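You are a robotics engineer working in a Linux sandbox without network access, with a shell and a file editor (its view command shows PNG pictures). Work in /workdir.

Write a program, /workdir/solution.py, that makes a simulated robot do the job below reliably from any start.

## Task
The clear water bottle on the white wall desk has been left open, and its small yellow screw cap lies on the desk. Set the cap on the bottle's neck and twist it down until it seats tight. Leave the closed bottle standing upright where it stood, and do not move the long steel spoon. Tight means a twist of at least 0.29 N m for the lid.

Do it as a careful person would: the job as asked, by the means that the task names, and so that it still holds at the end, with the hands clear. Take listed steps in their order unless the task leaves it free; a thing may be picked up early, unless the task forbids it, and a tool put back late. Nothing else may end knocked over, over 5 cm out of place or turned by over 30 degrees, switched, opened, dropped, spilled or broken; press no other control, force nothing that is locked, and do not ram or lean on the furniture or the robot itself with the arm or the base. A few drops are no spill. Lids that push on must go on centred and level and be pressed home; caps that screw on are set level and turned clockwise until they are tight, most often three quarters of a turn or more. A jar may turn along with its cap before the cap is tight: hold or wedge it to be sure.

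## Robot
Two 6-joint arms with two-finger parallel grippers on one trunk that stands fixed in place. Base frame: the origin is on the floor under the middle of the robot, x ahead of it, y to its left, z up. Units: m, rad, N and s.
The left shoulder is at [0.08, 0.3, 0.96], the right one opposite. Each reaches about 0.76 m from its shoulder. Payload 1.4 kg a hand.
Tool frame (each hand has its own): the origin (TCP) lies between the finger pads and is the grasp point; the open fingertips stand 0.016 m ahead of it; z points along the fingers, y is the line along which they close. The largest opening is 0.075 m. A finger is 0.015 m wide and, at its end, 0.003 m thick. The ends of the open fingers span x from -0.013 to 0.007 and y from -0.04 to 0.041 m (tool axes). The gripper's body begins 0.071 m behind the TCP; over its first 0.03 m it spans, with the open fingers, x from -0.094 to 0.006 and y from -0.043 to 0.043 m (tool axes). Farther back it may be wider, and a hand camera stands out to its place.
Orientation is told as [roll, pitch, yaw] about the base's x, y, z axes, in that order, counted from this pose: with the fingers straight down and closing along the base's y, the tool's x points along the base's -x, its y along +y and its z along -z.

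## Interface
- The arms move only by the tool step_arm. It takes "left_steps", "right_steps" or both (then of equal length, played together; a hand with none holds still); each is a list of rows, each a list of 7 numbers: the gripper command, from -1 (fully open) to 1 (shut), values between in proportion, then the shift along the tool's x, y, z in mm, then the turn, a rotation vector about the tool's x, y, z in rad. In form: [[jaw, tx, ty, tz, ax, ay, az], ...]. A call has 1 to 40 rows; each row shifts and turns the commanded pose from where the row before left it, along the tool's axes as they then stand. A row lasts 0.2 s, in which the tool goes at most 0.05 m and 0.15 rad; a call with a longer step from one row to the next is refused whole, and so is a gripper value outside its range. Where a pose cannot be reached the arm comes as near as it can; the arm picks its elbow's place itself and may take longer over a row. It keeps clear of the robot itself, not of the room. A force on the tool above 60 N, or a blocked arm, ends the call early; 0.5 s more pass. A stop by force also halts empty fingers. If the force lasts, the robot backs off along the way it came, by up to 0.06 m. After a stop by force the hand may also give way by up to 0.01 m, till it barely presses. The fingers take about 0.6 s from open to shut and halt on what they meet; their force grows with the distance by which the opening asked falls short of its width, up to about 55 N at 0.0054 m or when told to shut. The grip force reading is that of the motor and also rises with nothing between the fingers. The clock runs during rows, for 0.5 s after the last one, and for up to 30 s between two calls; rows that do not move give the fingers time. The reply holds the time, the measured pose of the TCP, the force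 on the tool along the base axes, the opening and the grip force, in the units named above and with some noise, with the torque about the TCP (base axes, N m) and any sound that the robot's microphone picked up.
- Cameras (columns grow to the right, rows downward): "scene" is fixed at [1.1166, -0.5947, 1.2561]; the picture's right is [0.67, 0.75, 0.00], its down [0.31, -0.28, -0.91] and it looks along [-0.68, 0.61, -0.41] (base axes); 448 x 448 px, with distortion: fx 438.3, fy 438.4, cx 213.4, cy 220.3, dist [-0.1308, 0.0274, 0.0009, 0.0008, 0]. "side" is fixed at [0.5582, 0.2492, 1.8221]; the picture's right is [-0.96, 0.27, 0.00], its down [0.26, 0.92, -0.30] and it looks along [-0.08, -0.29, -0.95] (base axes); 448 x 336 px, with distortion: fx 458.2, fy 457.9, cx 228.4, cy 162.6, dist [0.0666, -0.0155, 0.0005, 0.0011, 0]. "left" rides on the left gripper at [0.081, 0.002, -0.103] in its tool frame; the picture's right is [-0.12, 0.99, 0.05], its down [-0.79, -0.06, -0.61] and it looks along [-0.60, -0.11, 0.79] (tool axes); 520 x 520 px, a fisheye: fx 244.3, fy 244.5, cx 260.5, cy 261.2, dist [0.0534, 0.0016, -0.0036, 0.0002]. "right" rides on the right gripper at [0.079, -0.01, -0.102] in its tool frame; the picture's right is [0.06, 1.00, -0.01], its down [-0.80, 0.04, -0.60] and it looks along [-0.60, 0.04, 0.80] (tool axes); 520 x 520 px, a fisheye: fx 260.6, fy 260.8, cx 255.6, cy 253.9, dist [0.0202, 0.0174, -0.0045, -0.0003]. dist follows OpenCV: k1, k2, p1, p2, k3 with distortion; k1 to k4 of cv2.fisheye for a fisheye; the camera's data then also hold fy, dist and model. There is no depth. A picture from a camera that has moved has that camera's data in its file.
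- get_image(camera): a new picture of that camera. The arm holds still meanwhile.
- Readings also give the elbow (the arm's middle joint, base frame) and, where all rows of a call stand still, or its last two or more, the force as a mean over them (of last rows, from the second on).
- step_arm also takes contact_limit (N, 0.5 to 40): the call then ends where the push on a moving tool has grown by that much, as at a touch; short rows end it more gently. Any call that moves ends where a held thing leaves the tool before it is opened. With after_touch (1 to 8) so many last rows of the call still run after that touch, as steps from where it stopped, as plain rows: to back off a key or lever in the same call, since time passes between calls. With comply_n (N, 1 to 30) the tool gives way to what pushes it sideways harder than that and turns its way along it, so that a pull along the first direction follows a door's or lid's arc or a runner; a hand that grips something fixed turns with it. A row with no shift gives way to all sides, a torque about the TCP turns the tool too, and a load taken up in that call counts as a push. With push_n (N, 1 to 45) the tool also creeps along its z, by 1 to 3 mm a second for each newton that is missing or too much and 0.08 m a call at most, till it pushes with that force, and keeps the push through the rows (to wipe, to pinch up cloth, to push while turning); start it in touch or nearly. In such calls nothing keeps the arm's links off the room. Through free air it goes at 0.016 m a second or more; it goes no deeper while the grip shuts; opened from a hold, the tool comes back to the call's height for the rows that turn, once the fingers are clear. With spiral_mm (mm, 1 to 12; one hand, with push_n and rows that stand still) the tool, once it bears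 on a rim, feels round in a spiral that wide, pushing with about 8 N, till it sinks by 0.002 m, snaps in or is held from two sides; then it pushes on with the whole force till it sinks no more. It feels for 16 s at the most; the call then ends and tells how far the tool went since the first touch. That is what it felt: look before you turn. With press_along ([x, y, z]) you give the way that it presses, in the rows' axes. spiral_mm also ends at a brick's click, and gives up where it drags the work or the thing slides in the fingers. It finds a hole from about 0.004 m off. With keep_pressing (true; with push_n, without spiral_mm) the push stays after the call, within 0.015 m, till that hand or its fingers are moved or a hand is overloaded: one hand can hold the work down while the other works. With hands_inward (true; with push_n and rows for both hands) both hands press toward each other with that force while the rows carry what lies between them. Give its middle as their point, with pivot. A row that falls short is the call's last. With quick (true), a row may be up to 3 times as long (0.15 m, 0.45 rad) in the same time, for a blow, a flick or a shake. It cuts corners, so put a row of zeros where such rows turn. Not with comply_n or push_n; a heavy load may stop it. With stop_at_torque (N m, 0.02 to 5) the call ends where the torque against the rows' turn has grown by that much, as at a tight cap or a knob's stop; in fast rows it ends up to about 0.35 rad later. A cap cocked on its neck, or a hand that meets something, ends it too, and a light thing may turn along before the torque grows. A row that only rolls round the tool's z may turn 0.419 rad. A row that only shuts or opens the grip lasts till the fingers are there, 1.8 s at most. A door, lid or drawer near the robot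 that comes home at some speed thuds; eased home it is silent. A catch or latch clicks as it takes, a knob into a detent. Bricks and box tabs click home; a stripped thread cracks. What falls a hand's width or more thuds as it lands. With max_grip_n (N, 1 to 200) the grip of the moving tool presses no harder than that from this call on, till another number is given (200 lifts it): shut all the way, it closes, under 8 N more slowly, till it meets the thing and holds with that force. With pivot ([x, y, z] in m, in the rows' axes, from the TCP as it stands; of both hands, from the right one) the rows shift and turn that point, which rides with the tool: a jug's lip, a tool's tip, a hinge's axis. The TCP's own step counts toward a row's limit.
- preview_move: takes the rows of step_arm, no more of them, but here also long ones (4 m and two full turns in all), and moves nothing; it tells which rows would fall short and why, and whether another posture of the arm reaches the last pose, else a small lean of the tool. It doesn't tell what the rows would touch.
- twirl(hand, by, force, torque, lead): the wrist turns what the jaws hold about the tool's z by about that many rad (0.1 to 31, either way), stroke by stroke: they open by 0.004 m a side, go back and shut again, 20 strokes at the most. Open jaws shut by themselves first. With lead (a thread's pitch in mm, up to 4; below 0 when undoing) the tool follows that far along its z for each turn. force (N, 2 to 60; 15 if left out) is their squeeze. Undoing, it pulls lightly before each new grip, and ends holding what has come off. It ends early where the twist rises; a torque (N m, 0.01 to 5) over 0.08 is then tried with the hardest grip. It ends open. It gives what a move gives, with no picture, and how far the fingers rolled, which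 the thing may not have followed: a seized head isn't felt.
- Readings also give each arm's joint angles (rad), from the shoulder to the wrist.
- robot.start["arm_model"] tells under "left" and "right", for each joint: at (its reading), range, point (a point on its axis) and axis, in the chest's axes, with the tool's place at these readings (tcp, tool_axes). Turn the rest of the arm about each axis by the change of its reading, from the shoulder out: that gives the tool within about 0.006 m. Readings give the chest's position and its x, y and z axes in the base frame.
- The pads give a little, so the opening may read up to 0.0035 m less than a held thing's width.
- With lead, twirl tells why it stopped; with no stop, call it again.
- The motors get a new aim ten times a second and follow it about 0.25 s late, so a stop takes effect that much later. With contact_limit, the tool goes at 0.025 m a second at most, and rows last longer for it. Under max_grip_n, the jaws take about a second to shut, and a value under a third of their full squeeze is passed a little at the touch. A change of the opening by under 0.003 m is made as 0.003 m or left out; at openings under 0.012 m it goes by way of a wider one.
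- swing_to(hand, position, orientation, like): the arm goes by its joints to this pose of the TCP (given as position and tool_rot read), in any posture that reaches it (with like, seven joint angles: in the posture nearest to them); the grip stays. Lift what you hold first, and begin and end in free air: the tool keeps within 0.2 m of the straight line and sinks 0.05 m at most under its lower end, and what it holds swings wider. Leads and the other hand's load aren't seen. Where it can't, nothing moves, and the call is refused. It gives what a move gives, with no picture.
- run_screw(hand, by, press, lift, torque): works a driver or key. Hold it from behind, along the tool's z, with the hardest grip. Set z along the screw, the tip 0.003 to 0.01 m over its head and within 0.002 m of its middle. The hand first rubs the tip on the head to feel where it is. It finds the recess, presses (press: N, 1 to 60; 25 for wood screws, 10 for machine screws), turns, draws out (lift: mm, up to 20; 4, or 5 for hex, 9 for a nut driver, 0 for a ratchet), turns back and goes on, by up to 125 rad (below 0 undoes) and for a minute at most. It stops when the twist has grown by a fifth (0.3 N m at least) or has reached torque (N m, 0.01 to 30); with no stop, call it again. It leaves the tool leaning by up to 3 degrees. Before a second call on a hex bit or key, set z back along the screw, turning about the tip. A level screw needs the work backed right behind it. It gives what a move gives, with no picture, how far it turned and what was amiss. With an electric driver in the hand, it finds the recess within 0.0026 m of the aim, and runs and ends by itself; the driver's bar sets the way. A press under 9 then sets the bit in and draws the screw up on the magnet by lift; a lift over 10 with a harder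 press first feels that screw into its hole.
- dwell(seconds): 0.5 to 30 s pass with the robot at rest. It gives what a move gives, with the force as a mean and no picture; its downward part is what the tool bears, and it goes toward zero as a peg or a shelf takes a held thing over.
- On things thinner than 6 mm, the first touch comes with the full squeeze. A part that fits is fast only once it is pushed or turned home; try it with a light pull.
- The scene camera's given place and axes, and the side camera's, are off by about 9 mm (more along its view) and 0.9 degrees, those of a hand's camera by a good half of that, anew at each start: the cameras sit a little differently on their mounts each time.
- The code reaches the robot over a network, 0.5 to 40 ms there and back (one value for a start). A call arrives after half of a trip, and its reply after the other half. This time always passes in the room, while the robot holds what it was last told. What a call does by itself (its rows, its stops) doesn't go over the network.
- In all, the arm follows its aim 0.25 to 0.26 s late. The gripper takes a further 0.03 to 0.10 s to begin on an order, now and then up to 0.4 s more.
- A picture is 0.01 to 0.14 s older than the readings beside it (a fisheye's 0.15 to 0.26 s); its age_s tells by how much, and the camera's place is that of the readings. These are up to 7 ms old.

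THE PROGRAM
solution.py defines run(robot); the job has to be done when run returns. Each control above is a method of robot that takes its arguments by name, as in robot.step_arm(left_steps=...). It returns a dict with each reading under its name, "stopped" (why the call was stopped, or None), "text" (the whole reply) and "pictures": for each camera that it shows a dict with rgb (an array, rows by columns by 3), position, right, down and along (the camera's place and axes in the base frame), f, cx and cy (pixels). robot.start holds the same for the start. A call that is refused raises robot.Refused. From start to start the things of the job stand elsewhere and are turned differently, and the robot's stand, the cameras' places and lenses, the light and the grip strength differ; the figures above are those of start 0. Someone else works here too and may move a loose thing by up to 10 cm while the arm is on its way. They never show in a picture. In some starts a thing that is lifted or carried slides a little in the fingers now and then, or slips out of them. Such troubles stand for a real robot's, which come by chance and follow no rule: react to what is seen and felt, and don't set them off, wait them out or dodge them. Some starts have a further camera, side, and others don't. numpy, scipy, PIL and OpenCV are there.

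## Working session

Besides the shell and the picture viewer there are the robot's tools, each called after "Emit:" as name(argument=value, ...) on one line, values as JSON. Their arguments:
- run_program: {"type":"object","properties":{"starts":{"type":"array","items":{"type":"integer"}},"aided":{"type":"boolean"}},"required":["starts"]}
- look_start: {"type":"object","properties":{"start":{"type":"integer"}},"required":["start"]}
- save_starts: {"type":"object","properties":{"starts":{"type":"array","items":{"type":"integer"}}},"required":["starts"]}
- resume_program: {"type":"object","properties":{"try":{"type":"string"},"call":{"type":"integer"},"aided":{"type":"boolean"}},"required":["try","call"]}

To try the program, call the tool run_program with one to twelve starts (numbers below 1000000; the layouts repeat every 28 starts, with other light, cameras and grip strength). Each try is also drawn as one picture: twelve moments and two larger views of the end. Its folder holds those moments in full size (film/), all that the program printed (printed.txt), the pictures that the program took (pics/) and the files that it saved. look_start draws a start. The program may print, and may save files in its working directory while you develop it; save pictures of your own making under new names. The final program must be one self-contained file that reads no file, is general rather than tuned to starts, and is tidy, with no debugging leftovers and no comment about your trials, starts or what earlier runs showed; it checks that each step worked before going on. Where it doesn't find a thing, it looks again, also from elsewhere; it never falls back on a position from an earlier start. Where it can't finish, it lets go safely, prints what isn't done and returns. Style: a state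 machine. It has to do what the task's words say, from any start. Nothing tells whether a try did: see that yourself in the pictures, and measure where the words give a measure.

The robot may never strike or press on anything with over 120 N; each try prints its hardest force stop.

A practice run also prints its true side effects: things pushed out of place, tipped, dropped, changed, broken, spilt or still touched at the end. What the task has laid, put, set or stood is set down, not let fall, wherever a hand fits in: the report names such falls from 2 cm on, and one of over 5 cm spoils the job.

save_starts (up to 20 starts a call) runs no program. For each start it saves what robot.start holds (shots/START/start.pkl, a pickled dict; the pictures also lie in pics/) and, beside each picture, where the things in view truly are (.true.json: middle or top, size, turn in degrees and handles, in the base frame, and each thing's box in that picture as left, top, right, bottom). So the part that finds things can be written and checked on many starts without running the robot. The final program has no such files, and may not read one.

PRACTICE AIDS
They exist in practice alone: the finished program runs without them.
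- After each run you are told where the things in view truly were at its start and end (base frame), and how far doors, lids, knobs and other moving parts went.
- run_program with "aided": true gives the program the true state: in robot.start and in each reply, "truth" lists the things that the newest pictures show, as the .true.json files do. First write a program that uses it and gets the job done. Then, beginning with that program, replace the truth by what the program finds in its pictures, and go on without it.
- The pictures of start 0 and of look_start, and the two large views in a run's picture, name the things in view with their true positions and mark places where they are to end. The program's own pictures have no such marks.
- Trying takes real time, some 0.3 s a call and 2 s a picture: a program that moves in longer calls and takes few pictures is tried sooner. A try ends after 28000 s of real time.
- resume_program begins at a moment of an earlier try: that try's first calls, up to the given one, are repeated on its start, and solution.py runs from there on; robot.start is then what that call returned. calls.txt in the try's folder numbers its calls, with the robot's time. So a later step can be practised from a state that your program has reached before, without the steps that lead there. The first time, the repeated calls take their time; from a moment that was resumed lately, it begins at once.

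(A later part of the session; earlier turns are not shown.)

```bash
cd /workdir && cat solution.py | sed -n 1,520p
```

```text
"""Screws the yellow cap onto the water bottle.

The hands' cameras find bottle and cap. If the bottle stands where the hands
cannot both work on it, it is first shifted a little. The near hand picks the
cap up and sets it on the neck, while the far one watches from the side. Then
the far hand holds the bottle and the near one turns the cap, stroke by stroke,
until the twist rises. A shifted bottle is put back where it stood.

The state machine is the class Job at the end. Units: m, rad, N.
"""
from typing import NamedTuple

import cv2
import numpy as np
from scipy import ndimage
from scipy.spatial.transform import Rotation


# ---------------------------------------------------------------- geometry

X, Y, Z = np.eye(3)
UP = Z
TOOL_DOWN = np.diag([-1.0, 1.0, -1.0])
rad = np.radians


def norm(v):
    return np.linalg.norm(v, axis=-1)


def unit(v):
    v = np.asarray(v, float)
    return v / np.maximum(norm(v), 1e-12)[..., None]


def turn(vector):
    return Rotation.from_rotvec(vector).as_matrix()


def spin(axis, angles):
    return turn(np.multiply.outer(angles, axis))


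def turn_of(matrix):
    return Rotation.from_matrix(matrix).as_rotvec()


def tipping(axis):
    """The least rotation that takes the base's z to `axis`."""
    cross = np.cross(UP, axis)
    return turn(unit(cross) * np.arctan2(norm(cross), axis[2]))


def level(heading):
    heading = np.asarray(heading, float)
    return np.stack([np.cos(heading), np.sin(heading), 0 * heading], -1)


def attitude(heading, lean):
    """Tool axes whose fingers close level and lean from straight down toward `heading`."""
    return spin(Z, heading) @ spin(Y, -lean) @ TOOL_DOWN


class Pose(NamedTuple):
    position: np.ndarray
    axes: np.ndarray

    def place(self, local):
        return self.position + np.asarray(local) @ self.axes.T

    def local(self, point):
        return (np.asarray(point) - self.position) @ self.axes

    def shifted(self, by):
        return Pose(self.position + by, self.axes)

    def turned(self, vector, about):
        rotation = turn(vector)
        return Pose(about + rotation @ (self.position - about), rotation @ self.axes)


def pose_holding(point, local, axes):
    """The pose with these axes that has its own point `local` at `point`."""
    return Pose(point - axes @ np.asarray(local), axes)


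def rows_between(start, end, step, swing):
    return max(norm(end.position - start.position) / step, norm(turn_of(end.axes @ start.axes.T)) / swing)


def eased(rows):
    """Shares of a way that takes so many rows at full speed, with a gentle start and end."""
    paces = [0.5] + [1.0] * int(np.ceil(max(rows - 1.4, 0))) + [0.6, 0.3] if rows > 0.5 else [1.0]
    return np.cumsum(paces) / np.sum(paces)


def straight_path(start, end, step=0.02, swing=0.08):
    shift, rotation = end.position - start.position, turn_of(end.axes @ start.axes.T)
    return [Pose(start.position + shift * t, turn(rotation * t) @ start.axes)
            for t in eased(rows_between(start, end, step, swing))]


# -------------------------------------------------------------- kinematics

class Linkage:
    """Closed-form kinematics of one arm.

    A posture is: the heading of the arm's plane, the bends of shoulder, elbow
    and wrist in that plane (upward), the wrist's yaw and the hand's roll.
    """

    def __init__(self, model, chest):
        point, axis = np.array(model["point"]) + chest, np.array(model["axis"])
        at, limits = np.array(model["at"]), np.array(model["range"])
        axes = Rotation.from_matrix(np.array(model["tool_axes"]).T).as_matrix()
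        wrist = point[6] + axis[6] * ((point[5] - point[6]) @ axis[6])
        links = np.diff([point[1], point[3], point[4], wrist], axis=0)
        self.base = np.array([*point[0, :2], point[1, 2]])
        self.offset = norm(point[1] - self.base)
        self.lengths = norm(links)
        self.wrist = (wrist - model["tcp"] - chest) @ axes
        rises = np.arctan2(links[:, 2], links @ np.cross(axis[1], UP))
        bends = -np.diff([0.0, *rises])
        self.bend_limits = limits[[1, 3, 4]] + (bends - at[[1, 3, 4]])[:, None]
        self.yaw_limit = np.ptp(limits[5]) / 2
        self.roll_limit = np.ptp(limits[6]) / 2

    def bearing(self, point):
        return np.arctan2(point[1] - self.base[1], point[0] - self.base[0])

    def distance(self, point):
        return norm((point - self.base)[..., :2])

    def solve(self, pose):
        """The posture for a pose, and the angle it has to spare (below 0: out of reach)."""
        wrist = pose.place(self.wrist)
        heading = self.bearing(wrist)
        out, across = level(heading), level(heading + np.pi / 2)
        finger = pose.axes[:, 2]
        yaw = np.arcsin(np.clip(finger @ across, -1, 1))
        third = np.arctan2(finger[2], finger @ out)
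        side = np.cos(yaw) * across - np.sin(yaw) * (np.cos(third) * out + np.sin(third) * UP)
        roll = np.arctan2(-side @ pose.axes[:, 0], side @ pose.axes[:, 1])
        upper, fore, link = self.lengths
        r = self.distance(wrist) - self.offset - link * np.cos(third)
        z = wrist[2] - self.base[2] - link * np.sin(third)
        stretch = (r * r + z * z - upper ** 2 - fore ** 2) / (2 * upper * fore)
        bend = np.arccos(np.clip(stretch, -1, 1))
        first = np.arctan2(z, r) + np.arctan2(fore * np.sin(bend), upper + fore * np.cos(bend))
        bends = np.array([-first, bend, first - bend - third])
        spare = min((bends - self.bend_limits[:, 0]).min(), (self.bend_limits[:, 1] - bends).min(),
                    self.yaw_limit - abs(yaw), self.roll_limit - abs(roll), 4 * (1 - stretch))
        return np.array([heading, *-bends, yaw, roll]), spare

    def frames(self, postures):
        """The places of elbow, pitch joint and TCP, and the tool's axes."""
        heading, bends, yaw, roll = postures[:, 0], postures[:, 1:4], postures[:, 4], postures[:, 5]
        out, rises = level(heading)[:, None], np.cumsum(bends, 1)[..., None]
        links = self.lengths[:, None] * (np.cos(rises) * out + np.sin(rises) * UP)
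        elbow, pitch, wrist = np.moveaxis(self.base + self.offset * out + np.cumsum(links, 1), 1, 0)
        axes = attitude(heading, bends.sum(1) + np.pi / 2) @ spin(X, -yaw) @ spin(Z, -roll)
        return elbow, pitch, wrist - axes @ self.wrist, axes

    def pose(self, posture):
        _, _, position, axes = self.frames(posture[None])
        return Pose(position[0], axes[0])

    def slopes(self, posture, local=(0, 0, 0)):
        """How far each joint moves the hand's point `local`, per rad."""
        _, _, positions, axes = self.frames(posture + 1e-4 * np.eye(7, 6))
        places = positions + axes @ local
        return (places[:6] - places[6]) * 1e4

    def limited(self, posture):
        bends = np.clip(-posture[1:4], *self.bend_limits.T)
        return np.array([posture[0], *-bends, *posture[4:]])

    def allows(self, postures):
        """Whether postures keep off the joints' ends, with the elbow up."""
        bends = -postures[..., 1:4]
        inside = (bends > self.bend_limits[:, 0]) & (bends < self.bend_limits[:, 1])
        return (inside.all(-1) & (bends[..., 1] > 0.1) & (np.abs(postures[..., 4]) < 0.8 * self.yaw_limit)
                & (np.abs(postures[..., 5]) < self.roll_limit))


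# ---------------------------------------------------------------- pictures

class Picture:
    """A picture with its camera."""

    def __init__(self, data):
        self.rgb = np.asarray(data["rgb"], np.float32)
        self.position = np.array(data["position"], float)
        self.axes = Rotation.from_matrix(np.array([data["right"], data["down"], data["along"]]).T).as_matrix()
        self.focal = np.array([data["f"], data.get("fy", data["f"])])
        self.middle = np.array([data["cx"], data["cy"]])
        self.fisheye = data.get("model") == "fisheye"
        self.dist = np.array(data.get("dist", np.zeros(5)), float)
        red, green, blue = np.moveaxis(self.rgb, -1, 0)
        self.grey = (red + green + blue) / 3
        self.yellow = (red + green) / 2 - blue
        self.tint = 150 * self.yellow / (self.grey + 60)        # yellowness that shade changes little
        self.green = green - (red + blue) / 2

    def project(self, points):
        x, y, z = np.moveaxis((np.asarray(points) - self.position) @ self.axes, -1, 0)
        k = self.dist
        if self.fisheye:
            off = np.hypot(x, y) + 1e-12
            angle = np.arctan2(off, z)
            gain = angle * np.polyval([*k[3::-1], 1], np.minimum(angle, 1.5) ** 2) / off
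            flat = x * gain, y * gain
        else:
            x, y = x / np.maximum(z, 1e-3), y / np.maximum(z, 1e-3)
            rr = np.minimum(x * x + y * y, 2.0)
            gain = np.polyval([k[4], k[1], k[0], 1], rr)
            flat = (x * gain + 2 * k[2] * x * y + k[3] * (rr + 2 * x * x),
                    y * gain + 2 * k[3] * x * y + k[2] * (rr + 2 * y * y))
        return np.stack(flat, -1) * self.focal + self.middle

    def rays(self, pixels):
        flat = ((np.asarray(pixels, float) - self.middle) / self.focal).reshape(-1, 1, 2)
        undistort = cv2.fisheye.undistortPoints if self.fisheye else cv2.undistortPoints
        flat = undistort(flat, np.eye(3), self.dist).reshape(np.shape(pixels))
        return unit(np.concatenate([flat, np.ones_like(flat[..., :1])], -1)) @ self.axes.T

    def shows(self, pixels, border=2):
        inside = np.all((pixels > border) & (pixels < np.array(self.grey.shape[::-1]) - 1 - border), -1)
        return inside & (norm((pixels - self.middle) / self.focal) < 1.12)

    def scale(self, point):
        """Pixels per metre at a point."""
        return self.focal[0] / norm(point - self.position)

    def contour(self, points, tangents, inside):
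        """Pixels of contour points and the normals there, which point away from `inside`."""
        pixels = self.project(points)
        normals = unit(self.project(points + 1e-4 * tangents) - pixels)[..., ::-1] * [1, -1]
        flip = np.sum(normals * (pixels - self.project(inside)), -1) < 0
        return pixels, np.where(flip[..., None], -normals, normals)


def sample(image, pixels):
    if image.ndim == 3:
        return np.stack([sample(channel, pixels) for channel in np.moveaxis(image, -1, 0)], -1)
    return ndimage.map_coordinates(image, [pixels[..., 1], pixels[..., 0]], order=1, mode="nearest")


def blur(image, sigma):
    return cv2.GaussianBlur(image, (0, 0), sigma)


class Puck(NamedTuple):
    """A short cylinder whose outline can be seen up to `arc` to either side of its front."""
    radius: float
    height: float
    rounding: float = 0.0
    arc: float = np.pi

    def outline(self, eye, middle, axis):
        """Points of the outline and their tangents."""
        sight = eye - middle
        front = unit(sight - axis * (sight @ axis))
        around = lambda angle: np.cos(angle) * front + np.sin(angle) * np.cross(axis, front)
        outward = around(np.linspace(-self.arc, self.arc, 61)[:, None])
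        points, tangents = [], []
        for end, bevel in ((-1, 0.0), (1, self.rounding)):
            seen = outward[(outward @ sight > self.radius) != (end * (sight @ axis) > self.height / 2)]
            edge = (self.radius - bevel) * seen + end * (self.height / 2 - bevel) * axis
            away = unit(np.cross(np.cross(axis, seen), sight - edge))
            points.append(edge + bevel * away * np.sign(np.sum(away * edge, -1))[:, None])
            tangents.append(np.cross(axis, seen))
        graze = np.arccos(min(self.radius / (sight @ front), 1.0))
        rises = np.linspace(-0.35 * self.height, 0.35 * self.height - self.rounding / 2, 6)[:, None]
        for angle in (-graze, graze):
            points.append(self.radius * around(angle) + rises * axis)
            tangents.append(np.tile(axis, (len(rises), 1)))
        return middle + np.concatenate(points), np.concatenate(tangents)


class Fit(NamedTuple):
    point: np.ndarray
    axis: np.ndarray
    share: float        # of the outline that lies on an edge
    contrast: float     # how fast the picture falls across those edges, per pixel


def seek_puck(picture, image, puck, guess, axis, radius, depths):
    """Where, within `radius` pixels of a guess, a puck fits best: a start for fit_puck."""
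    sight = guess - picture.position
    right = unit(np.cross(sight, picture.axes[:, 1]))
    across = np.stack([right, unit(np.cross(sight, right))]) / picture.scale(guess)
    steps = np.arange(-radius, radius + 0.1, max(1.0, radius / 20))
    grid = np.stack(np.meshgrid(steps, steps), -1).reshape(-1, 2)
    best = -np.inf, guess
    for depth in depths:
        middle = picture.position + sight * depth
        pixels, normals = picture.contour(*puck.outline(picture.position, middle, axis), middle)
        middles = middle + depth * grid @ across
        probes = pixels + (picture.project(middles) - picture.project(middle))[:, None]
        fall = sample(image, probes - 1.2 * normals) - sample(image, probes + 1.2 * normals)
        scores = np.tanh(fall / 40).mean(1)
        best = max(best, (scores.max(), middles[scores.argmax()]), key=lambda pair: pair[0])
    return best[1]


def fit_puck(picture, image, puck, guess, axis, reaches, tilt=1e-4, depth=0.02):
    """Moves a puck until `image` falls across its outline. `tilt` and `depth` tell how freely.

    A colour image falls where it goes from the colour inside to that outside.
    """
    point, given = np.array(guess, float), axis
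    ray = unit(point - picture.position)
    stiffness = np.diag(np.array([0.02, 0.02, 0.02, tilt, tilt]) ** -2.0)
    stiffness[:3, :3] += np.outer(ray, ray) / depth ** 2
    for reach in reaches:
        points, tangents = puck.outline(picture.position, point, axis)
        pixels, normals = picture.contour(points, tangents, point)
        steps = np.arange(-reach, reach + 0.01, 0.25)
        probes, across = pixels[:, None] + steps[:, None] * normals[:, None], 0.75 * normals[:, None]
        fall = (sample(image, probes - across) - sample(image, probes + across)) / 1.5
        if image.ndim == 3:
            change = unit(sample(image, pixels - 2.5 * normals) - sample(image, pixels + 2.5 * normals))
            fall = np.sum(fall * change[:, None], -1)
        fall = ndimage.gaussian_filter1d(fall, 1.5, axis=1, mode="nearest")
        best = np.argmax(fall * np.exp(-0.5 * (steps / reach) ** 2), axis=1)
        contrast = fall[np.arange(len(best)), best]
        peak = np.maximum(fall - 0.8 * contrast[:, None], 0) * (np.abs(steps - steps[best, None]) <= 1) + 1e-9
        offsets = (peak @ steps) / peak.sum(1)
        usable = picture.shows(pixels) & (contrast > 3)
        if usable.sum() < 8:
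            return Fit(point, axis, 0.0, 0.0)
        hinges = tipping(axis).T[:2]
        motions = [*np.eye(3), *(np.cross(hinge, points - point) for hinge in hinges)]
        slopes = np.stack([np.sum((picture.project(points + 1e-4 * motion) - pixels) * normals, -1) * 1e4
                           for motion in motions], -1)
        trust = usable * np.minimum(contrast / np.median(contrast[usable]), 1)
        pull = stiffness @ [0, 0, 0, *(hinges @ np.cross(axis, given))]
        change = np.zeros(5)
        for spread in np.array([1.0, 0.5, 0.25, 0.25]) * reach:
            weighted = slopes.T * trust / (1 + ((offsets - slopes @ change) / spread) ** 2) ** 2
            change = np.linalg.solve(weighted @ slopes + stiffness, weighted @ offsets + pull)
        point, axis = point + change[:3], turn(change[3:] @ hinges) @ axis
    good = usable & (np.abs(offsets - slopes @ change) < 0.8)
    return Fit(point, axis, good.mean(), np.median(contrast[good]) if good.any() else 0.0)


def crossing(origins, directions):
    """The point nearest to some lines."""
    across = [np.eye(3) - np.outer(ray, ray) for ray in unit(directions)]
    return np.linalg.solve(sum(across), sum(part @ origin for part, origin in zip(across, origins)))


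# an open finger's outline as the hand's camera sees it: slanted edge, tip and back (tool axes)
FINGER_OUTLINE = np.array([[-0.0355, 0.038, -0.022], [-0.0086, 0.038, 0.016], [0.005, 0.038, 0.016],
                           [0.005, 0.0402, 0.016], [0.005, 0.0443, -0.008], [0.005, 0.057, -0.04]])
MOUNT_DOUBT = np.array([0.003, 0.003, 0.006])       # of a hand camera's place, in its own axes


def edges_of(picture):
    """The edges in a picture, as products of slopes, so that those of several pictures can be added."""
    image = np.sqrt(blur(picture.rgb, 0.7) + 4)
    dx, dy = cv2.Sobel(image, cv2.CV_32F, 1, 0), cv2.Sobel(image, cv2.CV_32F, 0, 1)
    return np.stack([dx * dx, 2 * dx * dy, dy * dy]).mean(-1) / ((dx * dx + dy * dy).mean(-1) + 1e-6) ** 0.75


def mount_error(picture, tool, edges):
    """How far the hand's camera sits from where it is said to be (tool axes), told by the open fingers' edges."""
    points, tangents = [], []
    for corners in (FINGER_OUTLINE, FINGER_OUTLINE * [1, -1, 1]):
        for a, b, count in zip(corners, corners[1:], (14, 4, 3, 9, 7)):
            points += [a + (b - a) * (i + 0.5) / count for i in range(count)]
            tangents += [unit(b - a)] * count
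    points = tool.place(points)
    x, y = picture.contour(points, np.array(tangents) @ tool.axes.T, tool.position)[1].T
    best = np.zeros(3)
    for reach, count in ((4.0, 29), (0.35, 9), (0.12, 7)):
        steps = np.linspace(-reach, reach, count)
        errors = best + np.stack(np.meshgrid(steps, steps, steps), -1).reshape(-1, 3)
        pixels = picture.project(points - (errors * MOUNT_DOUBT @ picture.axes.T)[:, None])
        scores = sum(sample(image, pixels) @ weight for image, weight in zip(edges, (x * x, x * y, y * y)))
        best = errors[np.argmax(scores * (1 - 0.006 * norm(errors) ** 2))]
    return best * MOUNT_DOUBT @ picture.axes.T @ tool.axes


# -------------------------------------------------------------------- arms

OPENING = 0.075
HEADING, SHOULDER, ELBOW, PITCH = range(4)
# about how far friction lets each joint trail, when it falls and when it rises
TRAIL = rad([[-0.15, -0.68, -0.3, -0.4, -0.2, -0.25], [0.15, 0.55, 0.5, 0.3, 0.2, 0.22]])
STIFFNESS = np.array([80, 80, 80, 10, 10, 14])      # N m per rad
# balls that cover fingers, gripper, wrist and camera: x, y, z (tool axes) and radius
HAND_BALLS = np.array([[-0.003, 0.04, 0.004, 0.014], [-0.003, -0.04, 0.004, 0.014],
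                       [-0.015, 0.046, -0.03, 0.022], [-0.015, -0.046, -0.03, 0.022],
                       [-0.035, 0.055, -0.072, 0.034], [-0.035, -0.055, -0.072, 0.034],
                       [-0.044, 0, -0.095, 0.052], [-0.044, 0, -0.166, 0.042], [-0.1, 0, -0.17, 0.042],
                       [0.03, 0, -0.115, 0.018], [0.082, 0, -0.105, 0.024]])
FOREARM = np.linspace(0, 1, 5)
BALL_RADII = np.array([*HAND_BALLS[:, 3], *np.full(len(FOREARM), 0.05)])
CLEARANCE = 0.02


class Trouble(Exception):
    """A step did not work out."""


class Room(NamedTuple):
    """What an arm keeps off: balls, and a floor."""
    middles: np.ndarray
    radii: np.ndarray
    floor: float

    def clearance(self, balls):
        gaps = (norm(balls[..., None, :] - self.middles) - self.radii).min(-1)
        return (np.minimum(gaps, balls[..., 2] - self.floor) - BALL_RADII).min(-1)


class Arm:
    """One arm with its camera.

    Its commands lead each joint by what friction and load make it trail, and its
    poses are the readings turned by `skew`, so that upright things are seen upright.
    """

    def __init__(self, robot, name):
        self.robot, self.name = robot, name
        self.link = Linkage(robot.start["arm_model"][name], np.array(robot.start["chest position"]))
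        self.side = np.sign(self.link.base[1])
        self.skew = np.eye(3)
        self.read(robot.start)
        self.command = self.reading
        self.jaw, self.load = -1.0, 0.0
        self.leads = TRAIL.copy()
        picture = Picture(robot.start["pictures"][name])
        self.camera = Pose(self.reading.local(picture.position), self.reading.axes.T @ picture.axes)
        self.lens, self.edges = self.camera.position, []
        self.calibrate(picture)

    def calibrate(self, picture):
        """Finds where the camera truly sits in the hand, from its first few pictures of the open fingers."""
        if len(self.edges) < 4 and self.jaw == -1:
            self.edges.append(edges_of(picture))
            self.lens = self.camera.position + mount_error(picture, self.reading, sum(self.edges))

    def read(self, reply):
        value = lambda key: np.array(reply[f"{self.name}_{key}"], float)
        axes = Rotation.from_euler("xyz", value("tool_rot")).as_matrix() @ TOOL_DOWN
        self.reading = Pose(value("position"), axes)
        self.force, self.moment = value("contact_force"), value("moment")
        self.width = float(value("width"))

    @property
    def pose(self):
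        return Pose(self.reading.position, self.skew @ self.reading.axes)

    @property
    def posture(self):
        return self.link.solve(self.reading)[0]

    @property
    def aim(self):
        """The commanded posture."""
        return self.link.solve(self.command)[0]

    def sag(self, posture):
        """How far each joint gives under a newton in the fingers."""
        return self.link.slopes(posture)[:, 2] / STIFFNESS

    def solve(self, pose):
        return self.link.solve(Pose(pose.position, self.skew.T @ pose.axes))

    def reaches(self, *poses):
        return all(self.solve(pose)[1] > 0.12 for pose in poses)

    def balls(self, postures):
        elbow, pitch, position, axes = self.link.frames(np.reshape(postures, (-1, 6)))
        hand = position[:, None] + HAND_BALLS[:, :3] @ (self.skew @ axes).transpose(0, 2, 1)
        forearm = pitch[:, None] + FOREARM[:, None] * (elbow - pitch)[:, None]
        return np.concatenate([hand, forearm], 1).reshape(*np.shape(postures)[:-1], -1, 3)

    def look(self):
        """A picture of the hand's camera, which also tells where the tool has come to."""
        picture = Picture(self.robot.get_image(camera=self.name)["pictures"][self.name])
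        self.reading = pose_holding(picture.position, self.camera.position, picture.axes @ self.camera.axes.T)
        self.calibrate(picture)
        picture.position = self.pose.place(self.lens)
        picture.axes = self.skew @ picture.axes
        return picture

    def level_by(self, axis):
        """Takes an axis in the last picture for upright. Gives what becomes of that picture's points."""
        rotation, about = tipping(axis).T, self.reading.position
        self.skew = rotation @ self.skew
        return lambda point: about + rotation @ (point - about)

    def send(self, commands, rest=0, **options):
        """Runs through commanded poses, a row for each, and rests for some rows."""
        poses = [self.command, *commands]
        rows = [[self.jaw, *(1000 * a.local(b.position)).tolist(), *turn_of(a.axes.T @ b.axes).tolist()]
                for a, b in zip(poses, poses[1:])]
        rows += [[self.jaw, 0, 0, 0, 0, 0, 0]] * rest
        for first in range(0, len(rows), 40):
            try:
                reply = self.robot.step_arm(**{f"{self.name}_steps": rows[first:first + 40]}, **options)
            except self.robot.Refused as refusal:
                raise Trouble(f"a move of the {self.name} arm was refused: {refusal}")
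            self.read(reply)
            if reply["stopped"] or "out of reach" in reply["text"]:
                self.anchor(reply)
                raise Trouble(f"the {self.name} arm was stopped: {reply['stopped'] or 'out of reach'}")
            self.command = poses[min(first + 40, len(commands))]

    def anchor(self, reply):
        """After a stop the commanded pose is unknown: this sets it to where the hand has come."""
        self.command, self.load = self.reading, 0.0
        position, orientation, like = (reply[f"{self.name}_{key}"] for key in ("position", "tool_rot", "joint angles"))
        try:
            self.read(self.robot.swing_to(hand=self.name, position=position, orientation=orientation, like=like))
        except self.robot.Refused:
```

```bash
cd /workdir && cat solution.py | sed -n 520,980p
```

```text
        except self.robot.Refused:
            pass

    def ramp(self, aim, rows=3, rest=1):
        start, aim = self.aim, self.link.limited(aim)
        self.send([self.link.pose(start + share * (aim - start)) for share in eased(rows)], rest)

    def drive(self, postures, rest=2, free=True):
        """Takes the joints along a way. After a move through free air it learns how far they trail."""
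        joints, reached, aim = np.arange(6), self.posture, self.aim
        moved, rising, commands = np.zeros(6, bool), np.zeros(6, int), []
        for posture in postures:
            moving = np.abs(posture - reached) > rad(0.05)
            rising = np.where(moving, posture > reached, rising)
            reached = np.where(moving, posture, reached)
            aim = np.where(moving, posture + self.leads[rising, joints] + self.load * self.sag(posture), aim)
            moved |= moving
            commands.append(self.link.pose(self.link.limited(aim)))
        self.send(commands, rest)
        if free:
            self.leads[rising, joints] += 0.3 * moved * (reached - self.posture)
            self.leads = np.clip(self.leads, TRAIL - rad(0.5), TRAIL + rad(0.5))

    def follow(self, path, **options):
        postures, spares = zip(*map(self.solve, path))
        if min(spares) < -0.03:
            raise Trouble(f"the {self.name} arm cannot reach {path[-1].position.round(2)}")
        self.drive(postures, **options)

    def move(self, target, step=0.012, **options):
        self.follow(straight_path(self.pose, target, step), **options)

    def nudge(self, local, shift, joints, weights=(1, 1, 1), tries=10):
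        """Shifts the hand's point `local` a little, by few joints. They stick and slip, so it tries repeatedly."""
        goal, middle = self.pose.place(local) + shift, self.leads.mean(0)
        for _ in range(tries):
            posture, change = self.posture, np.zeros(6)
            slopes = self.link.slopes(posture, local) * weights
            miss = (goal - self.pose.place(local)) * weights
            change[joints] = np.linalg.lstsq(slopes[joints].T, miss, rcond=0.05)[0]
            moving = norm(slopes) * np.abs(change) > 0.0005
            if not moving.any():
                break
            lead = self.aim - posture
            lead = np.where(moving & ((lead - middle) * change < 0), middle, lead)
            self.ramp(posture + lead + moving * change, max(2, norm(miss) / 0.004))

    def swing(self, target, room):
        """Goes by the joints, which stays within reach, and round what is in the way."""
        start, (end, spare) = self.posture, self.solve(target)
        if spare < 0:
            raise Trouble(f"the {self.name} arm cannot reach {target.position.round(2)}")
        bulges = np.random.default_rng(0).normal(size=(400, 6)) * np.linspace(0, 0.6, 400)[:, None]
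        shares = np.linspace(0, 1, 25)[:, None]
        ways = start + shares * (end - start) + np.sin(np.pi * shares) * bulges[:, None]
        balls = self.balls(ways)
        gaps, lengths = room.clearance(balls), norm(np.diff(balls, axis=1)).max(-1)
        wanted = np.minimum(0.06, np.minimum(gaps[0, 0] + 0.3 * shares, gaps[0, -1] + 0.3 * (1 - shares)))[:, 0]
        costs = lengths.sum(1) + 20 * np.maximum(wanted - gaps, 0).max(1)
        usable = gaps.min(1) > min(CLEARANCE, gaps[0, 0], gaps[0, -1]) - 0.005
        usable &= self.link.allows(ways[:, 4:-2]).all(1)
        if not usable.any():
            raise Trouble(f"the {self.name} arm finds no clear way to {target.position.round(2)}")
        best = np.argmin(np.where(usable, costs, np.inf))
        rows = np.cumsum([0, *np.maximum(lengths[best] / 0.025, np.abs(np.diff(ways[best], axis=0)).sum(1) / 0.11)])
        shares = np.interp(eased(rows[-1]) * rows[-1], rows, shares[:, 0])[:, None]
        self.drive(start + shares * (end - start) + np.sin(np.pi * shares) * bulges[best])

    def bear(self, load):
        """Takes up so many newtons of weight."""
        self.ramp(self.aim + (load - self.load) * self.sag(self.posture), 4, rest=2)
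        self.load = load

    def relax(self):
        """Stops pressing on what the hand touches."""
        self.ramp(self.posture + self.leads.mean(0), 1)
        self.load = 0.0

    def back_off(self, distance, rise=0.0):
        """Draws the hand back along its fingers, as far as it can up to that distance."""
        for share in (1.0, 0.6, 0.3):
            target = self.pose.shifted(share * (rise * UP - distance * self.pose.axes[:, 2]))
            if self.solve(target)[1] > 0.02:
                return self.move(target)

    def open(self, width=OPENING):
        self.jaw = 1 - 2 * width / OPENING
        self.send([], rest=3)

    def shut(self, force):
        self.jaw = 1.0
        self.send([], rest=2, max_grip_n=force)

    def holds(self, width):
        return self.jaw == 1 and abs(self.width - width) < 0.14 * width


# ------------------------------------------------------- the bottle and cap

CAP = Puck(0.0155, 0.013, rounding=0.003)
RING = Puck(0.016, 0.0045, arc=rad(115))    # the yellow band left on the neck
LOOSE = Puck(0.0157, 0.0217, rounding=0.003)        # that band together with the cap, which is only set on
CLOSED = Puck(0.0157, 0.0192, rounding=0.003)       # the same with the cap screwed down
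NECK_RADIUS, WATER_RADIUS, BODY_RADIUS = 0.013, 0.031, 0.032
# heights along the bottle, from the middle of the ring
MOUTH, WATER, LABEL_TOP, LABEL_FOOT, FOOT = 0.013, -0.070, -0.090, -0.140, -0.1985
ON_RIM, SET_ON, SCREWED_ON = MOUTH + CAP.height / 2, 0.0132, 0.011      # of the cap's middle
DEPTHS = 0.85, 0.92, 1.0, 1.08, 1.16


def yellowness(picture, puck, middle):
    """The usual tint within a puck's outline."""
    rim = puck.outline(picture.position, middle, UP)[0] - middle
    return np.median(sample(picture.tint, picture.project(middle + np.linspace(0.2, 0.8, 4)[:, None, None] * rim)))


def fit_cap(picture, guess, radii, axis=UP, distance_known=True):
    """The best fit of the cap, sought within each of some radii (pixels) of a guess."""
    depths, depth = ((1.0,), 0.0005) if distance_known else (DEPTHS, 0.02)
    fits = []
    for radius in radii:
        start = seek_puck(picture, picture.tint, CAP, guess, axis, radius, depths)
        rough = fit_puck(picture, picture.tint, CAP, start, axis, (4, 3), depth=depth)
        fits.append(fit_puck(picture, picture.rgb, CAP, rough.point, axis, (3, 2, 2), tilt=rad(8)))
    return max(fits, key=lambda fit: fit.share)


def over_ring(top):
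    return (top.height - RING.height) / 2


def fit_top(picture, guess, top, reach):
    """The ring within `reach` of a guess, where the bottle's top is RING, LOOSE or CLOSED."""
    rise = over_ring(top) * UP
    start = seek_puck(picture, picture.yellow, top, guess + rise, UP, reach * picture.scale(guess), DEPTHS)
    fit = fit_puck(picture, picture.yellow, top, start, UP, (3, 3, 2, 2))
    return fit._replace(point=fit.point - rise)


def fit_ring(picture, guess, cap, radius):
    """The ring under a cap. Close under it only its lower edge shows, which doesn't tell how far it is."""
    pixels, normals = picture.contour(*CAP.outline(picture.position, cap.point, cap.axis), cap.point)
    hull = cv2.convexHull(np.rint(pixels + 1.5 * normals).astype(np.int32))
    image = cv2.fillConvexPoly(picture.yellow.copy(), hull, 0)
    if cap.point[2] - guess[2] < MOUTH + 0.009:
        puck, depths, depth = RING._replace(arc=rad(80)), (1.0,), 1e-5
    else:
        puck, depths, depth = RING, DEPTHS, 0.02
    start = seek_puck(picture, image, RING, guess, UP, radius, depths)
    return fit_puck(picture, image, puck, start, UP, (3, 3, 2, 2), depth=depth)


def label_match(picture, rings, axis, tilts):
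    """For each place of the ring and tilt of the bottle: how well label and water match, up to 1."""
    sight = picture.position - rings.mean(0)
    front = unit(sight - axis * (sight @ axis))
    side = np.cross(axis, front)
    graze = np.arccos(min(BODY_RADIUS / (sight @ front), 0.9))
    rotations = turn(tilts).transpose(0, 2, 1)

    def fall(image, points, tangents, inside):
        points, tangents, inside = (np.atleast_2d(v) @ rotations for v in (points, tangents, inside))
        pixels, normals = picture.contour(rings[:, None] + points, tangents, rings[:, None] + inside)
        return picture.shows(pixels) * (sample(image, pixels - normals) - sample(image, pixels + normals))

    def circle(height, radius, arc, inward):
        angles = np.linspace(-arc, arc, 15)[:, None]
        outward = np.cos(angles) * front + np.sin(angles) * side
        points = radius * outward + height * axis
        return points, np.cross(axis, outward), points + 0.005 * inward * axis if inward else height * axis

    spine = np.tile(np.linspace(LABEL_TOP, LABEL_FOOT, 8), 2)[:, None] * axis
    flank = BODY_RADIUS * (np.cos(graze) * front + np.repeat([[-1], [1]], 8, 0) * np.sin(graze) * side)
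    marks = [fall(picture.grey, *circle(LABEL_TOP, BODY_RADIUS, 0.9 * graze, -1)) / 40,
             fall(picture.green, *circle(LABEL_FOOT, BODY_RADIUS, 0.9 * graze, 1)) / 12,
             np.abs(fall(picture.grey, spine + flank, np.tile(axis, (16, 1)), spine)) / 40]
    if sight @ axis > WATER + 0.05:
        marks.append(-fall(picture.grey, *circle(WATER, WATER_RADIUS, 1.2 * graze, 0)) / 40)
    return np.mean([np.tanh(mark).mean(1) for mark in marks], axis=0)


class Bottle(NamedTuple):
    ring: np.ndarray
    axis: np.ndarray
    match: float = 0.0
    capped: bool = False

    def at(self, height):
        return self.ring + height * self.axis


def fit_label(picture, ring, axis=UP, span=rad(9)):
    """The bottle that hangs on a ring seen at about this place."""
    ray, distance = unit(ring - picture.position), norm(ring - picture.position)
    doubt = distance ** 2 * (0.06 if ray @ axis < -0.2 else 0.25)
    toward = unit(np.cross(ray, axis))
    directions = np.stack([toward, np.cross(axis, toward)])
    depth, tilt, reach = 0.0, np.zeros(3), np.array([span, span, 2.4 * doubt])
    for counts in np.array([[9, 9, 3], [3, 3, 2], [2, 2, 2], [2, 2, 2]]):
        grid = np.stack(np.meshgrid(*(np.linspace(-1, 1, 2 * n + 1) for n in counts)), -1).reshape(-1, 3) * reach
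        tilts, depths = tilt + grid[:, :2] @ directions, depth + grid[:, 2]
        match = label_match(picture, ring + depths[:, None] * ray, axis, tilts)
        best = np.argmax(match - 0.02 * (depths / doubt) ** 2 - 0.05 * (norm(tilts) / rad(9)) ** 2)
        tilt, depth, reach = tilts[best], depths[best], 1.2 * reach / counts
    return Bottle(ring + depth * ray, turn(tilt) @ axis, match[best])


def fit_body(picture, bottle, span):
    """The bottle by its label alone, for when the ring is hidden or near."""
    middle = (LABEL_TOP + LABEL_FOOT) / 2
    ray = unit(bottle.at(middle) - picture.position)
    side = unit(np.cross(ray, bottle.axis))
    down, ahead = np.cross(ray, side), np.cross(bottle.axis, side)
    state, reach = np.zeros(5), np.array([span, span, span, rad(4), rad(4)])
    for counts in np.array([[8, 8, 2, 1, 0], [2, 2, 2, 2, 0], [2, 2, 2, 1, 1], [1, 1, 1, 1, 1], [1, 1, 1, 1, 1]]):
        steps = (np.arange(-n, n + 1) / max(n, 1) for n in counts)
        states = state + np.stack(np.meshgrid(*steps), -1).reshape(-1, 5) * reach
        tilts = states[:, 3:] @ [ahead, side]
        rings = bottle.at(middle) + states[:, :3] @ [side, down, ray] - middle * (turn(tilts) @ bottle.axis)
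        match = label_match(picture, rings, bottle.axis, tilts)
        best = np.argmax(match - 0.01 * np.sum((states / [span, span, span, rad(4), rad(2)]) ** 2, -1))
        state, reach = states[best], np.where(counts > 0, reach / np.maximum(counts, 1.7), reach)
    return Bottle(rings[best], turn(tilts[best]) @ bottle.axis, match[best])


# ------------------------------------------------------------ finding things

WORKING_HEIGHTS = 0.8, 1.1      # where the arms can work on a neck
CELL = 0.005
CELLS = np.stack(np.meshgrid(*[np.arange(-70, 71) * CELL] * 2, [0.0], indexing="ij"), -1)[:, :, 0]


def yellow_rays(picture, count):
    """Toward the spots that stand out most in yellow."""
    tint = picture.yellow / (blur(picture.grey, 1.5) + 60)
    lift = np.max([blur(tint, size) - blur(tint, 2.5 * size) for size in (1.5, 3, 6, 12)], axis=0)
    rows, columns = np.nonzero((lift == ndimage.maximum_filter(lift, 9)) & (lift > 0.03))
    pixels = np.stack([columns, rows], -1)[np.argsort(-lift[rows, columns])].astype(float)
    pixels = pixels[picture.shows(pixels)][:count]
    return picture.rays(pixels) if len(pixels) else []


def fit_bottle(picture, guess, reach=0.02):
    """The bottle, open or capped, whose ring lies within `reach` of a guess."""
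    fits = {top: fit_top(picture, guess, top, reach) for top in (RING, LOOSE, CLOSED)}
    top = LOOSE if fits[LOOSE].share > fits[CLOSED].share + 0.05 else CLOSED
    if fits[top].share < max(0.66, 0.8 * fits[RING].share):
        top = RING
    bottle = fit_label(picture, fits[top].point)
    fit = fit_puck(picture, picture.yellow, top, bottle.at(over_ring(top)), bottle.axis, (2, 2), depth=0.001)
    bottle = fit_label(picture, fit.point - over_ring(top) * bottle.axis)
    return bottle._replace(match=bottle.match * min(1.0, fit.share / 0.8), capped=top != RING)


def at_working_height(points):
    return (points[..., 2] > WORKING_HEIGHTS[0]) & (points[..., 2] < WORKING_HEIGHTS[1])


def find_bottle(picture):
    """The bottle anywhere in a picture, or None."""
    steps = np.linspace(-rad(8), rad(8), 7)
    tilts = np.array([[a, b, 0] for a in steps for b in steps])
    guesses = []
    for ray in yellow_rays(picture, 18):
        rings = picture.position + np.geomspace(0.1, 0.9, 45)[:, None] * ray
        rings = np.repeat(rings[at_working_height(rings)], len(tilts), 0)
        if len(rings):
            match = label_match(picture, rings, UP, np.resize(tilts, rings.shape))
            guesses.append((match.max(), rings[match.argmax()]))
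    guesses.sort(key=lambda guess: -guess[0])
    bottles = [fit_bottle(picture, ring) for _, ring in guesses[:5]]
    bottles = [bottle for bottle in bottles
               if bottle.match > 0.48 and at_working_height(bottle.ring) and norm(bottle.ring - picture.position) < 0.8]
    return max(bottles, key=lambda bottle: bottle.match, default=None)


def find_cap(picture, bottle):
    """The middle of the cap, which lies on the desk beside the bottle, or None."""
    foot, axis = bottle.at(FOOT), bottle.axis
    best, found = 0.0, None
    for ray in yellow_rays(picture, 8):
        distance = ((foot - picture.position) @ axis + CAP.height / 2) / min(ray @ axis, -1e-3)
        guess = picture.position + distance * ray
        if distance > 0 and norm(guess - foot) < 0.5 and norm(np.cross(bottle.ring - guess, ray)) > 0.025:
            cap = fit_cap(picture, guess, [12], axis, distance_known=False)
            fits = abs(np.log(norm(cap.point - picture.position) / distance)) < 0.2
            inside = yellowness(picture, CAP, cap.point)
            if fits and cap.share > 0.7 and inside > 55 and cap.share * inside > best:
                ray = unit(cap.point - picture.position)
                best, found = cap.share * inside, picture.position + distance * ray
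    return found


def bare_desk(picture, bottle, cap):
    """Which of the CELLS round the bottle's foot show bare desk."""
    foot = bottle.at(FOOT)
    points = foot + CELLS @ tipping(bottle.axis).T
    pixels = picture.project(points)
    colours = sample(np.log(blur(picture.rgb, 1.2) + 20), pixels)
    changes = norm(np.concatenate(np.gradient(colours, axis=(0, 1)), -1))
    spine = picture.project(bottle.at(np.linspace(FOOT, MOUTH, 20)[:, None]))
    hidden = norm(pixels[:, :, None] - spine).min(-1) < 1.2 * BODY_RADIUS * picture.scale(bottle.at(LABEL_TOP))
    plain = ndimage.binary_opening(picture.shows(pixels) & ~hidden & (changes < 0.08), iterations=3)
    patches = ndimage.label(plain)[0]
    beside = np.bincount(patches[plain & (norm(CELLS) < 0.08)], minlength=1)
    bare = np.isin(patches, np.flatnonzero(beside > 30)) | (norm(CELLS) < 0.05)
    return bare if cap is None else bare | (norm(points - cap) < 0.045)


class Sighting(NamedTuple):
    bottle: Bottle
    distance: float
    aside: np.ndarray       # where the cap lies from the ring, or None
    bare: np.ndarray


def sight(picture):
    """What a picture shows of the bottle and round it, or None."""
    bottle = find_bottle(picture)
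    if bottle is None:
        return None
    cap = find_cap(picture, bottle)
    aside = None if cap is None else (cap - bottle.ring) @ tipping(bottle.axis)
    return Sighting(bottle, norm(bottle.ring - picture.position), aside, bare_desk(picture, bottle, cap))


# ----------------------------------------------------------------- planning

CAP_LEANS = rad([38, 34, 42, 30, 26, 45, 48])
STANDOFF = 0.09                             # where the hand waits before the cap
NECK_GRIP, NECK_HEIGHT = np.array([-0.002, 0, 0.008]), 0.004
HOLD_LEANS, HOLD_HEIGHT, HOLD_GAPS = rad([76, 74, 72, 70]), -0.108, (0.11, 0.06, 0.025, 0)
WATCH_GAP, WATCH_HEIGHT = 0.24, 0.03        # of the watching camera, from the ring
LIFT = 0.016
BOTTLE_HEIGHTS = np.linspace(FOOT, 0.015, 15)
BOTTLE_RADII = np.interp(BOTTLE_HEIGHTS, [WATER, -0.01], [BODY_RADIUS + 0.002, RING.radius + 0.002])


def cap_grip(lean, above=0.002):
    """The place of the cap's middle in the hand when the fingertips end so far above its lower rim."""
    return np.array([0.005, 0, 0.016]) + attitude(0, lean).T @ [0.001, 0, CAP.height / 2 - above]


def room_round(ring):
    return Room(ring + BOTTLE_HEIGHTS[:, None] * UP, BOTTLE_RADII, ring[2] + FOOT)


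def headings(near, far, ring):
    """The turning hand's headings beside the holding one: at a stroke's start, when it seats, at the end."""
    return np.sort(far.link.bearing(ring) - near.side * rad([58, 88, 112]))[::-1]


def hold_pose(arm, ring, lean, gap):
    return pose_holding(ring + HOLD_HEIGHT * UP, gap * Z, attitude(arm.link.bearing(ring), lean))


def workable(near, far, ring, lean):
    """Whether one hand can hold a bottle that stands here and the other turn its cap."""
    first, middle, last = headings(near, far, ring)
    beyond = ring + 0.006 * level(near.link.bearing(ring))
    turning = [pose_holding(beyond + height * UP, cap_grip(lean) + gap * Z, attitude(heading, lean))
               for heading, height, gap in ((last, 0.018, 0), (first, 0.018, 0), (middle, 0.04, 0),
                                            (middle, 0.04, 0.05))]
    holding = hold_pose(far, ring, HOLD_LEANS[0], -0.0185), hold_pose(far, ring, HOLD_LEANS[-1], HOLD_GAPS[0])
    return far.reaches(*holding) and near.reaches(*turning)


def watch_pose(arm, ring):
    """The pose in which the hand's camera looks level at the neck and has the label in view, too."""
    bearing, along = arm.link.bearing(ring), arm.camera.axes[:, 2]
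    axes = attitude(bearing, rad(98) + np.arctan2(along[0], along[2]))
    return pose_holding(ring - WATCH_GAP * level(bearing) + WATCH_HEIGHT * UP, arm.lens, axes)


def cap_approaches(arm, cap, leans=CAP_LEANS):
    """Headings and leans with which the arm gets to the cap, the handiest first, and the room that they take."""
    for swerve in rad([0, -12, 12, -24, 24, -36, 36, -48, 48]):
        for lean in leans:
            heading = arm.link.bearing(cap) + swerve
            poses = [pose_holding(cap, cap_grip(lean) + gap * Z, attitude(heading, lean))
                     for gap in np.linspace(0, STANDOFF, 4)]
            camera_clear = poses[0].place(arm.lens)[2] > cap[2] + 0.016
            if camera_clear and arm.reaches(*poses, poses[0].shifted(0.008 * level(arm.link.bearing(cap)))):
                yield heading, lean, arm.balls([arm.solve(pose)[0] for pose in poses])


def free_radius(bare):
    """For each of the CELLS: how far round it the desk is bare."""
    return ndimage.distance_transform_edt(np.pad(ndimage.binary_closing(bare, iterations=2), 1))[1:-1, 1:-1] * CELL


def plan_work(near, far, ring, cap, bare):
    """The nearest place for the bottle that lets the work be done, and the heading and lean for the cap."""
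    approaches, free = list(cap_approaches(near, cap)), free_radius(bare)
    offsets = CELLS[::2, ::2][((free > 0.065) & (norm(CELLS) > 0.03))[::2, ::2]]
    for offset in [np.zeros(3), *offsets[np.argsort(norm(offsets))]]:
        way, slack = np.linspace(0, 1, 20)[:, None] * offset, 0.015 * offset.any()
        if slack and ndimage.map_coordinates(free, (way - CELLS[0, 0])[:, :2].T / CELL, order=0).min() < 0.02:
            continue
        to_cap = norm((ring + way - cap)[:, :2])
        if to_cap.min() < min(0.065, to_cap[0]):
            continue
        room, leans = room_round(ring + offset)._replace(floor=0.0), {}
        for heading, lean, balls in approaches:
            if room.clearance(balls).min() > CLEARANCE + slack:
                if lean not in leans:
                    leans[lean] = workable(near, far, ring + offset + slack * X, lean)
                if leans[lean]:
                    return ring + offset, heading, lean
    raise Trouble("there is no place where both hands can work on the bottle")


def plan_rest(arm, ring, cap, bare, lean):
    """The bare spot nearest to where the cap lay at which the arm can lay it down, and the heading for that."""
    spots = ring * [1, 1, 0] + cap * UP + CELLS[::3, ::3][(free_radius(bare) > 0.04)[::3, ::3]]
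    room = room_round(ring)._replace(floor=0.0)
    for spot in spots[np.argsort(norm(spots - cap))]:
        for heading, _, balls in cap_approaches(arm, spot, [lean]):
            if room.clearance(balls).min() > CLEARANCE:
                return spot, heading
    raise Trouble("there is no place to lay the cap down")


def least_lean(arm, poses_at, least):
    """The smallest lean with which the arm reaches all of `poses_at(lean)`."""
    for lean in np.arange(least, rad(80), rad(2)):
        if arm.reaches(*poses_at(lean)):
            return lean
    raise Trouble(f"the bottle is out of the {arm.name} arm's reach")


# ------------------------------------------------------------------ the job

# where the left hand looks over the desk from (the right one: mirrored): position, heading and lean
LOOKOUTS = [([0.37, 0.27, 1.08], rad(-20), rad(38)), ([0.36, 0.11, 1.08], rad(0), rad(28)),
            ([0.38, 0.38, 1.07], rad(-38), rad(30))]
NARROW = 0.048              # the opening round the cap
FIRM, TIGHT = 0.35, 0.55    # N m over the twist that the running thread and the joints' friction show
PATIENCE = 6                # troubles after which it only clears up


def along_view(picture, seen, guess, trust):
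    """A better guess: a picture tells the direction well, and the distance only so far as it is trusted."""
    eye = picture.position
    return eye + unit(seen - eye) * (trust * norm(seen - eye) + (1 - trust) * norm(guess - eye))


def heading_of(pose):
    return np.arctan2(pose.axes[1, 2], pose.axes[0, 2])


class Job:
    """The state machine: each state does a step, checks it and gives the next state.

    The near hand handles the cap. The far one watches it being set on and holds the bottle.
    """

    def __init__(self, robot):
        self.near, self.far = Arm(robot, "left"), Arm(robot, "right")
        self.ring = self.cap = None     # where the near hand sees the neck's ring and the cap
        self.far_ring = None            # where the far hand sees the ring
```

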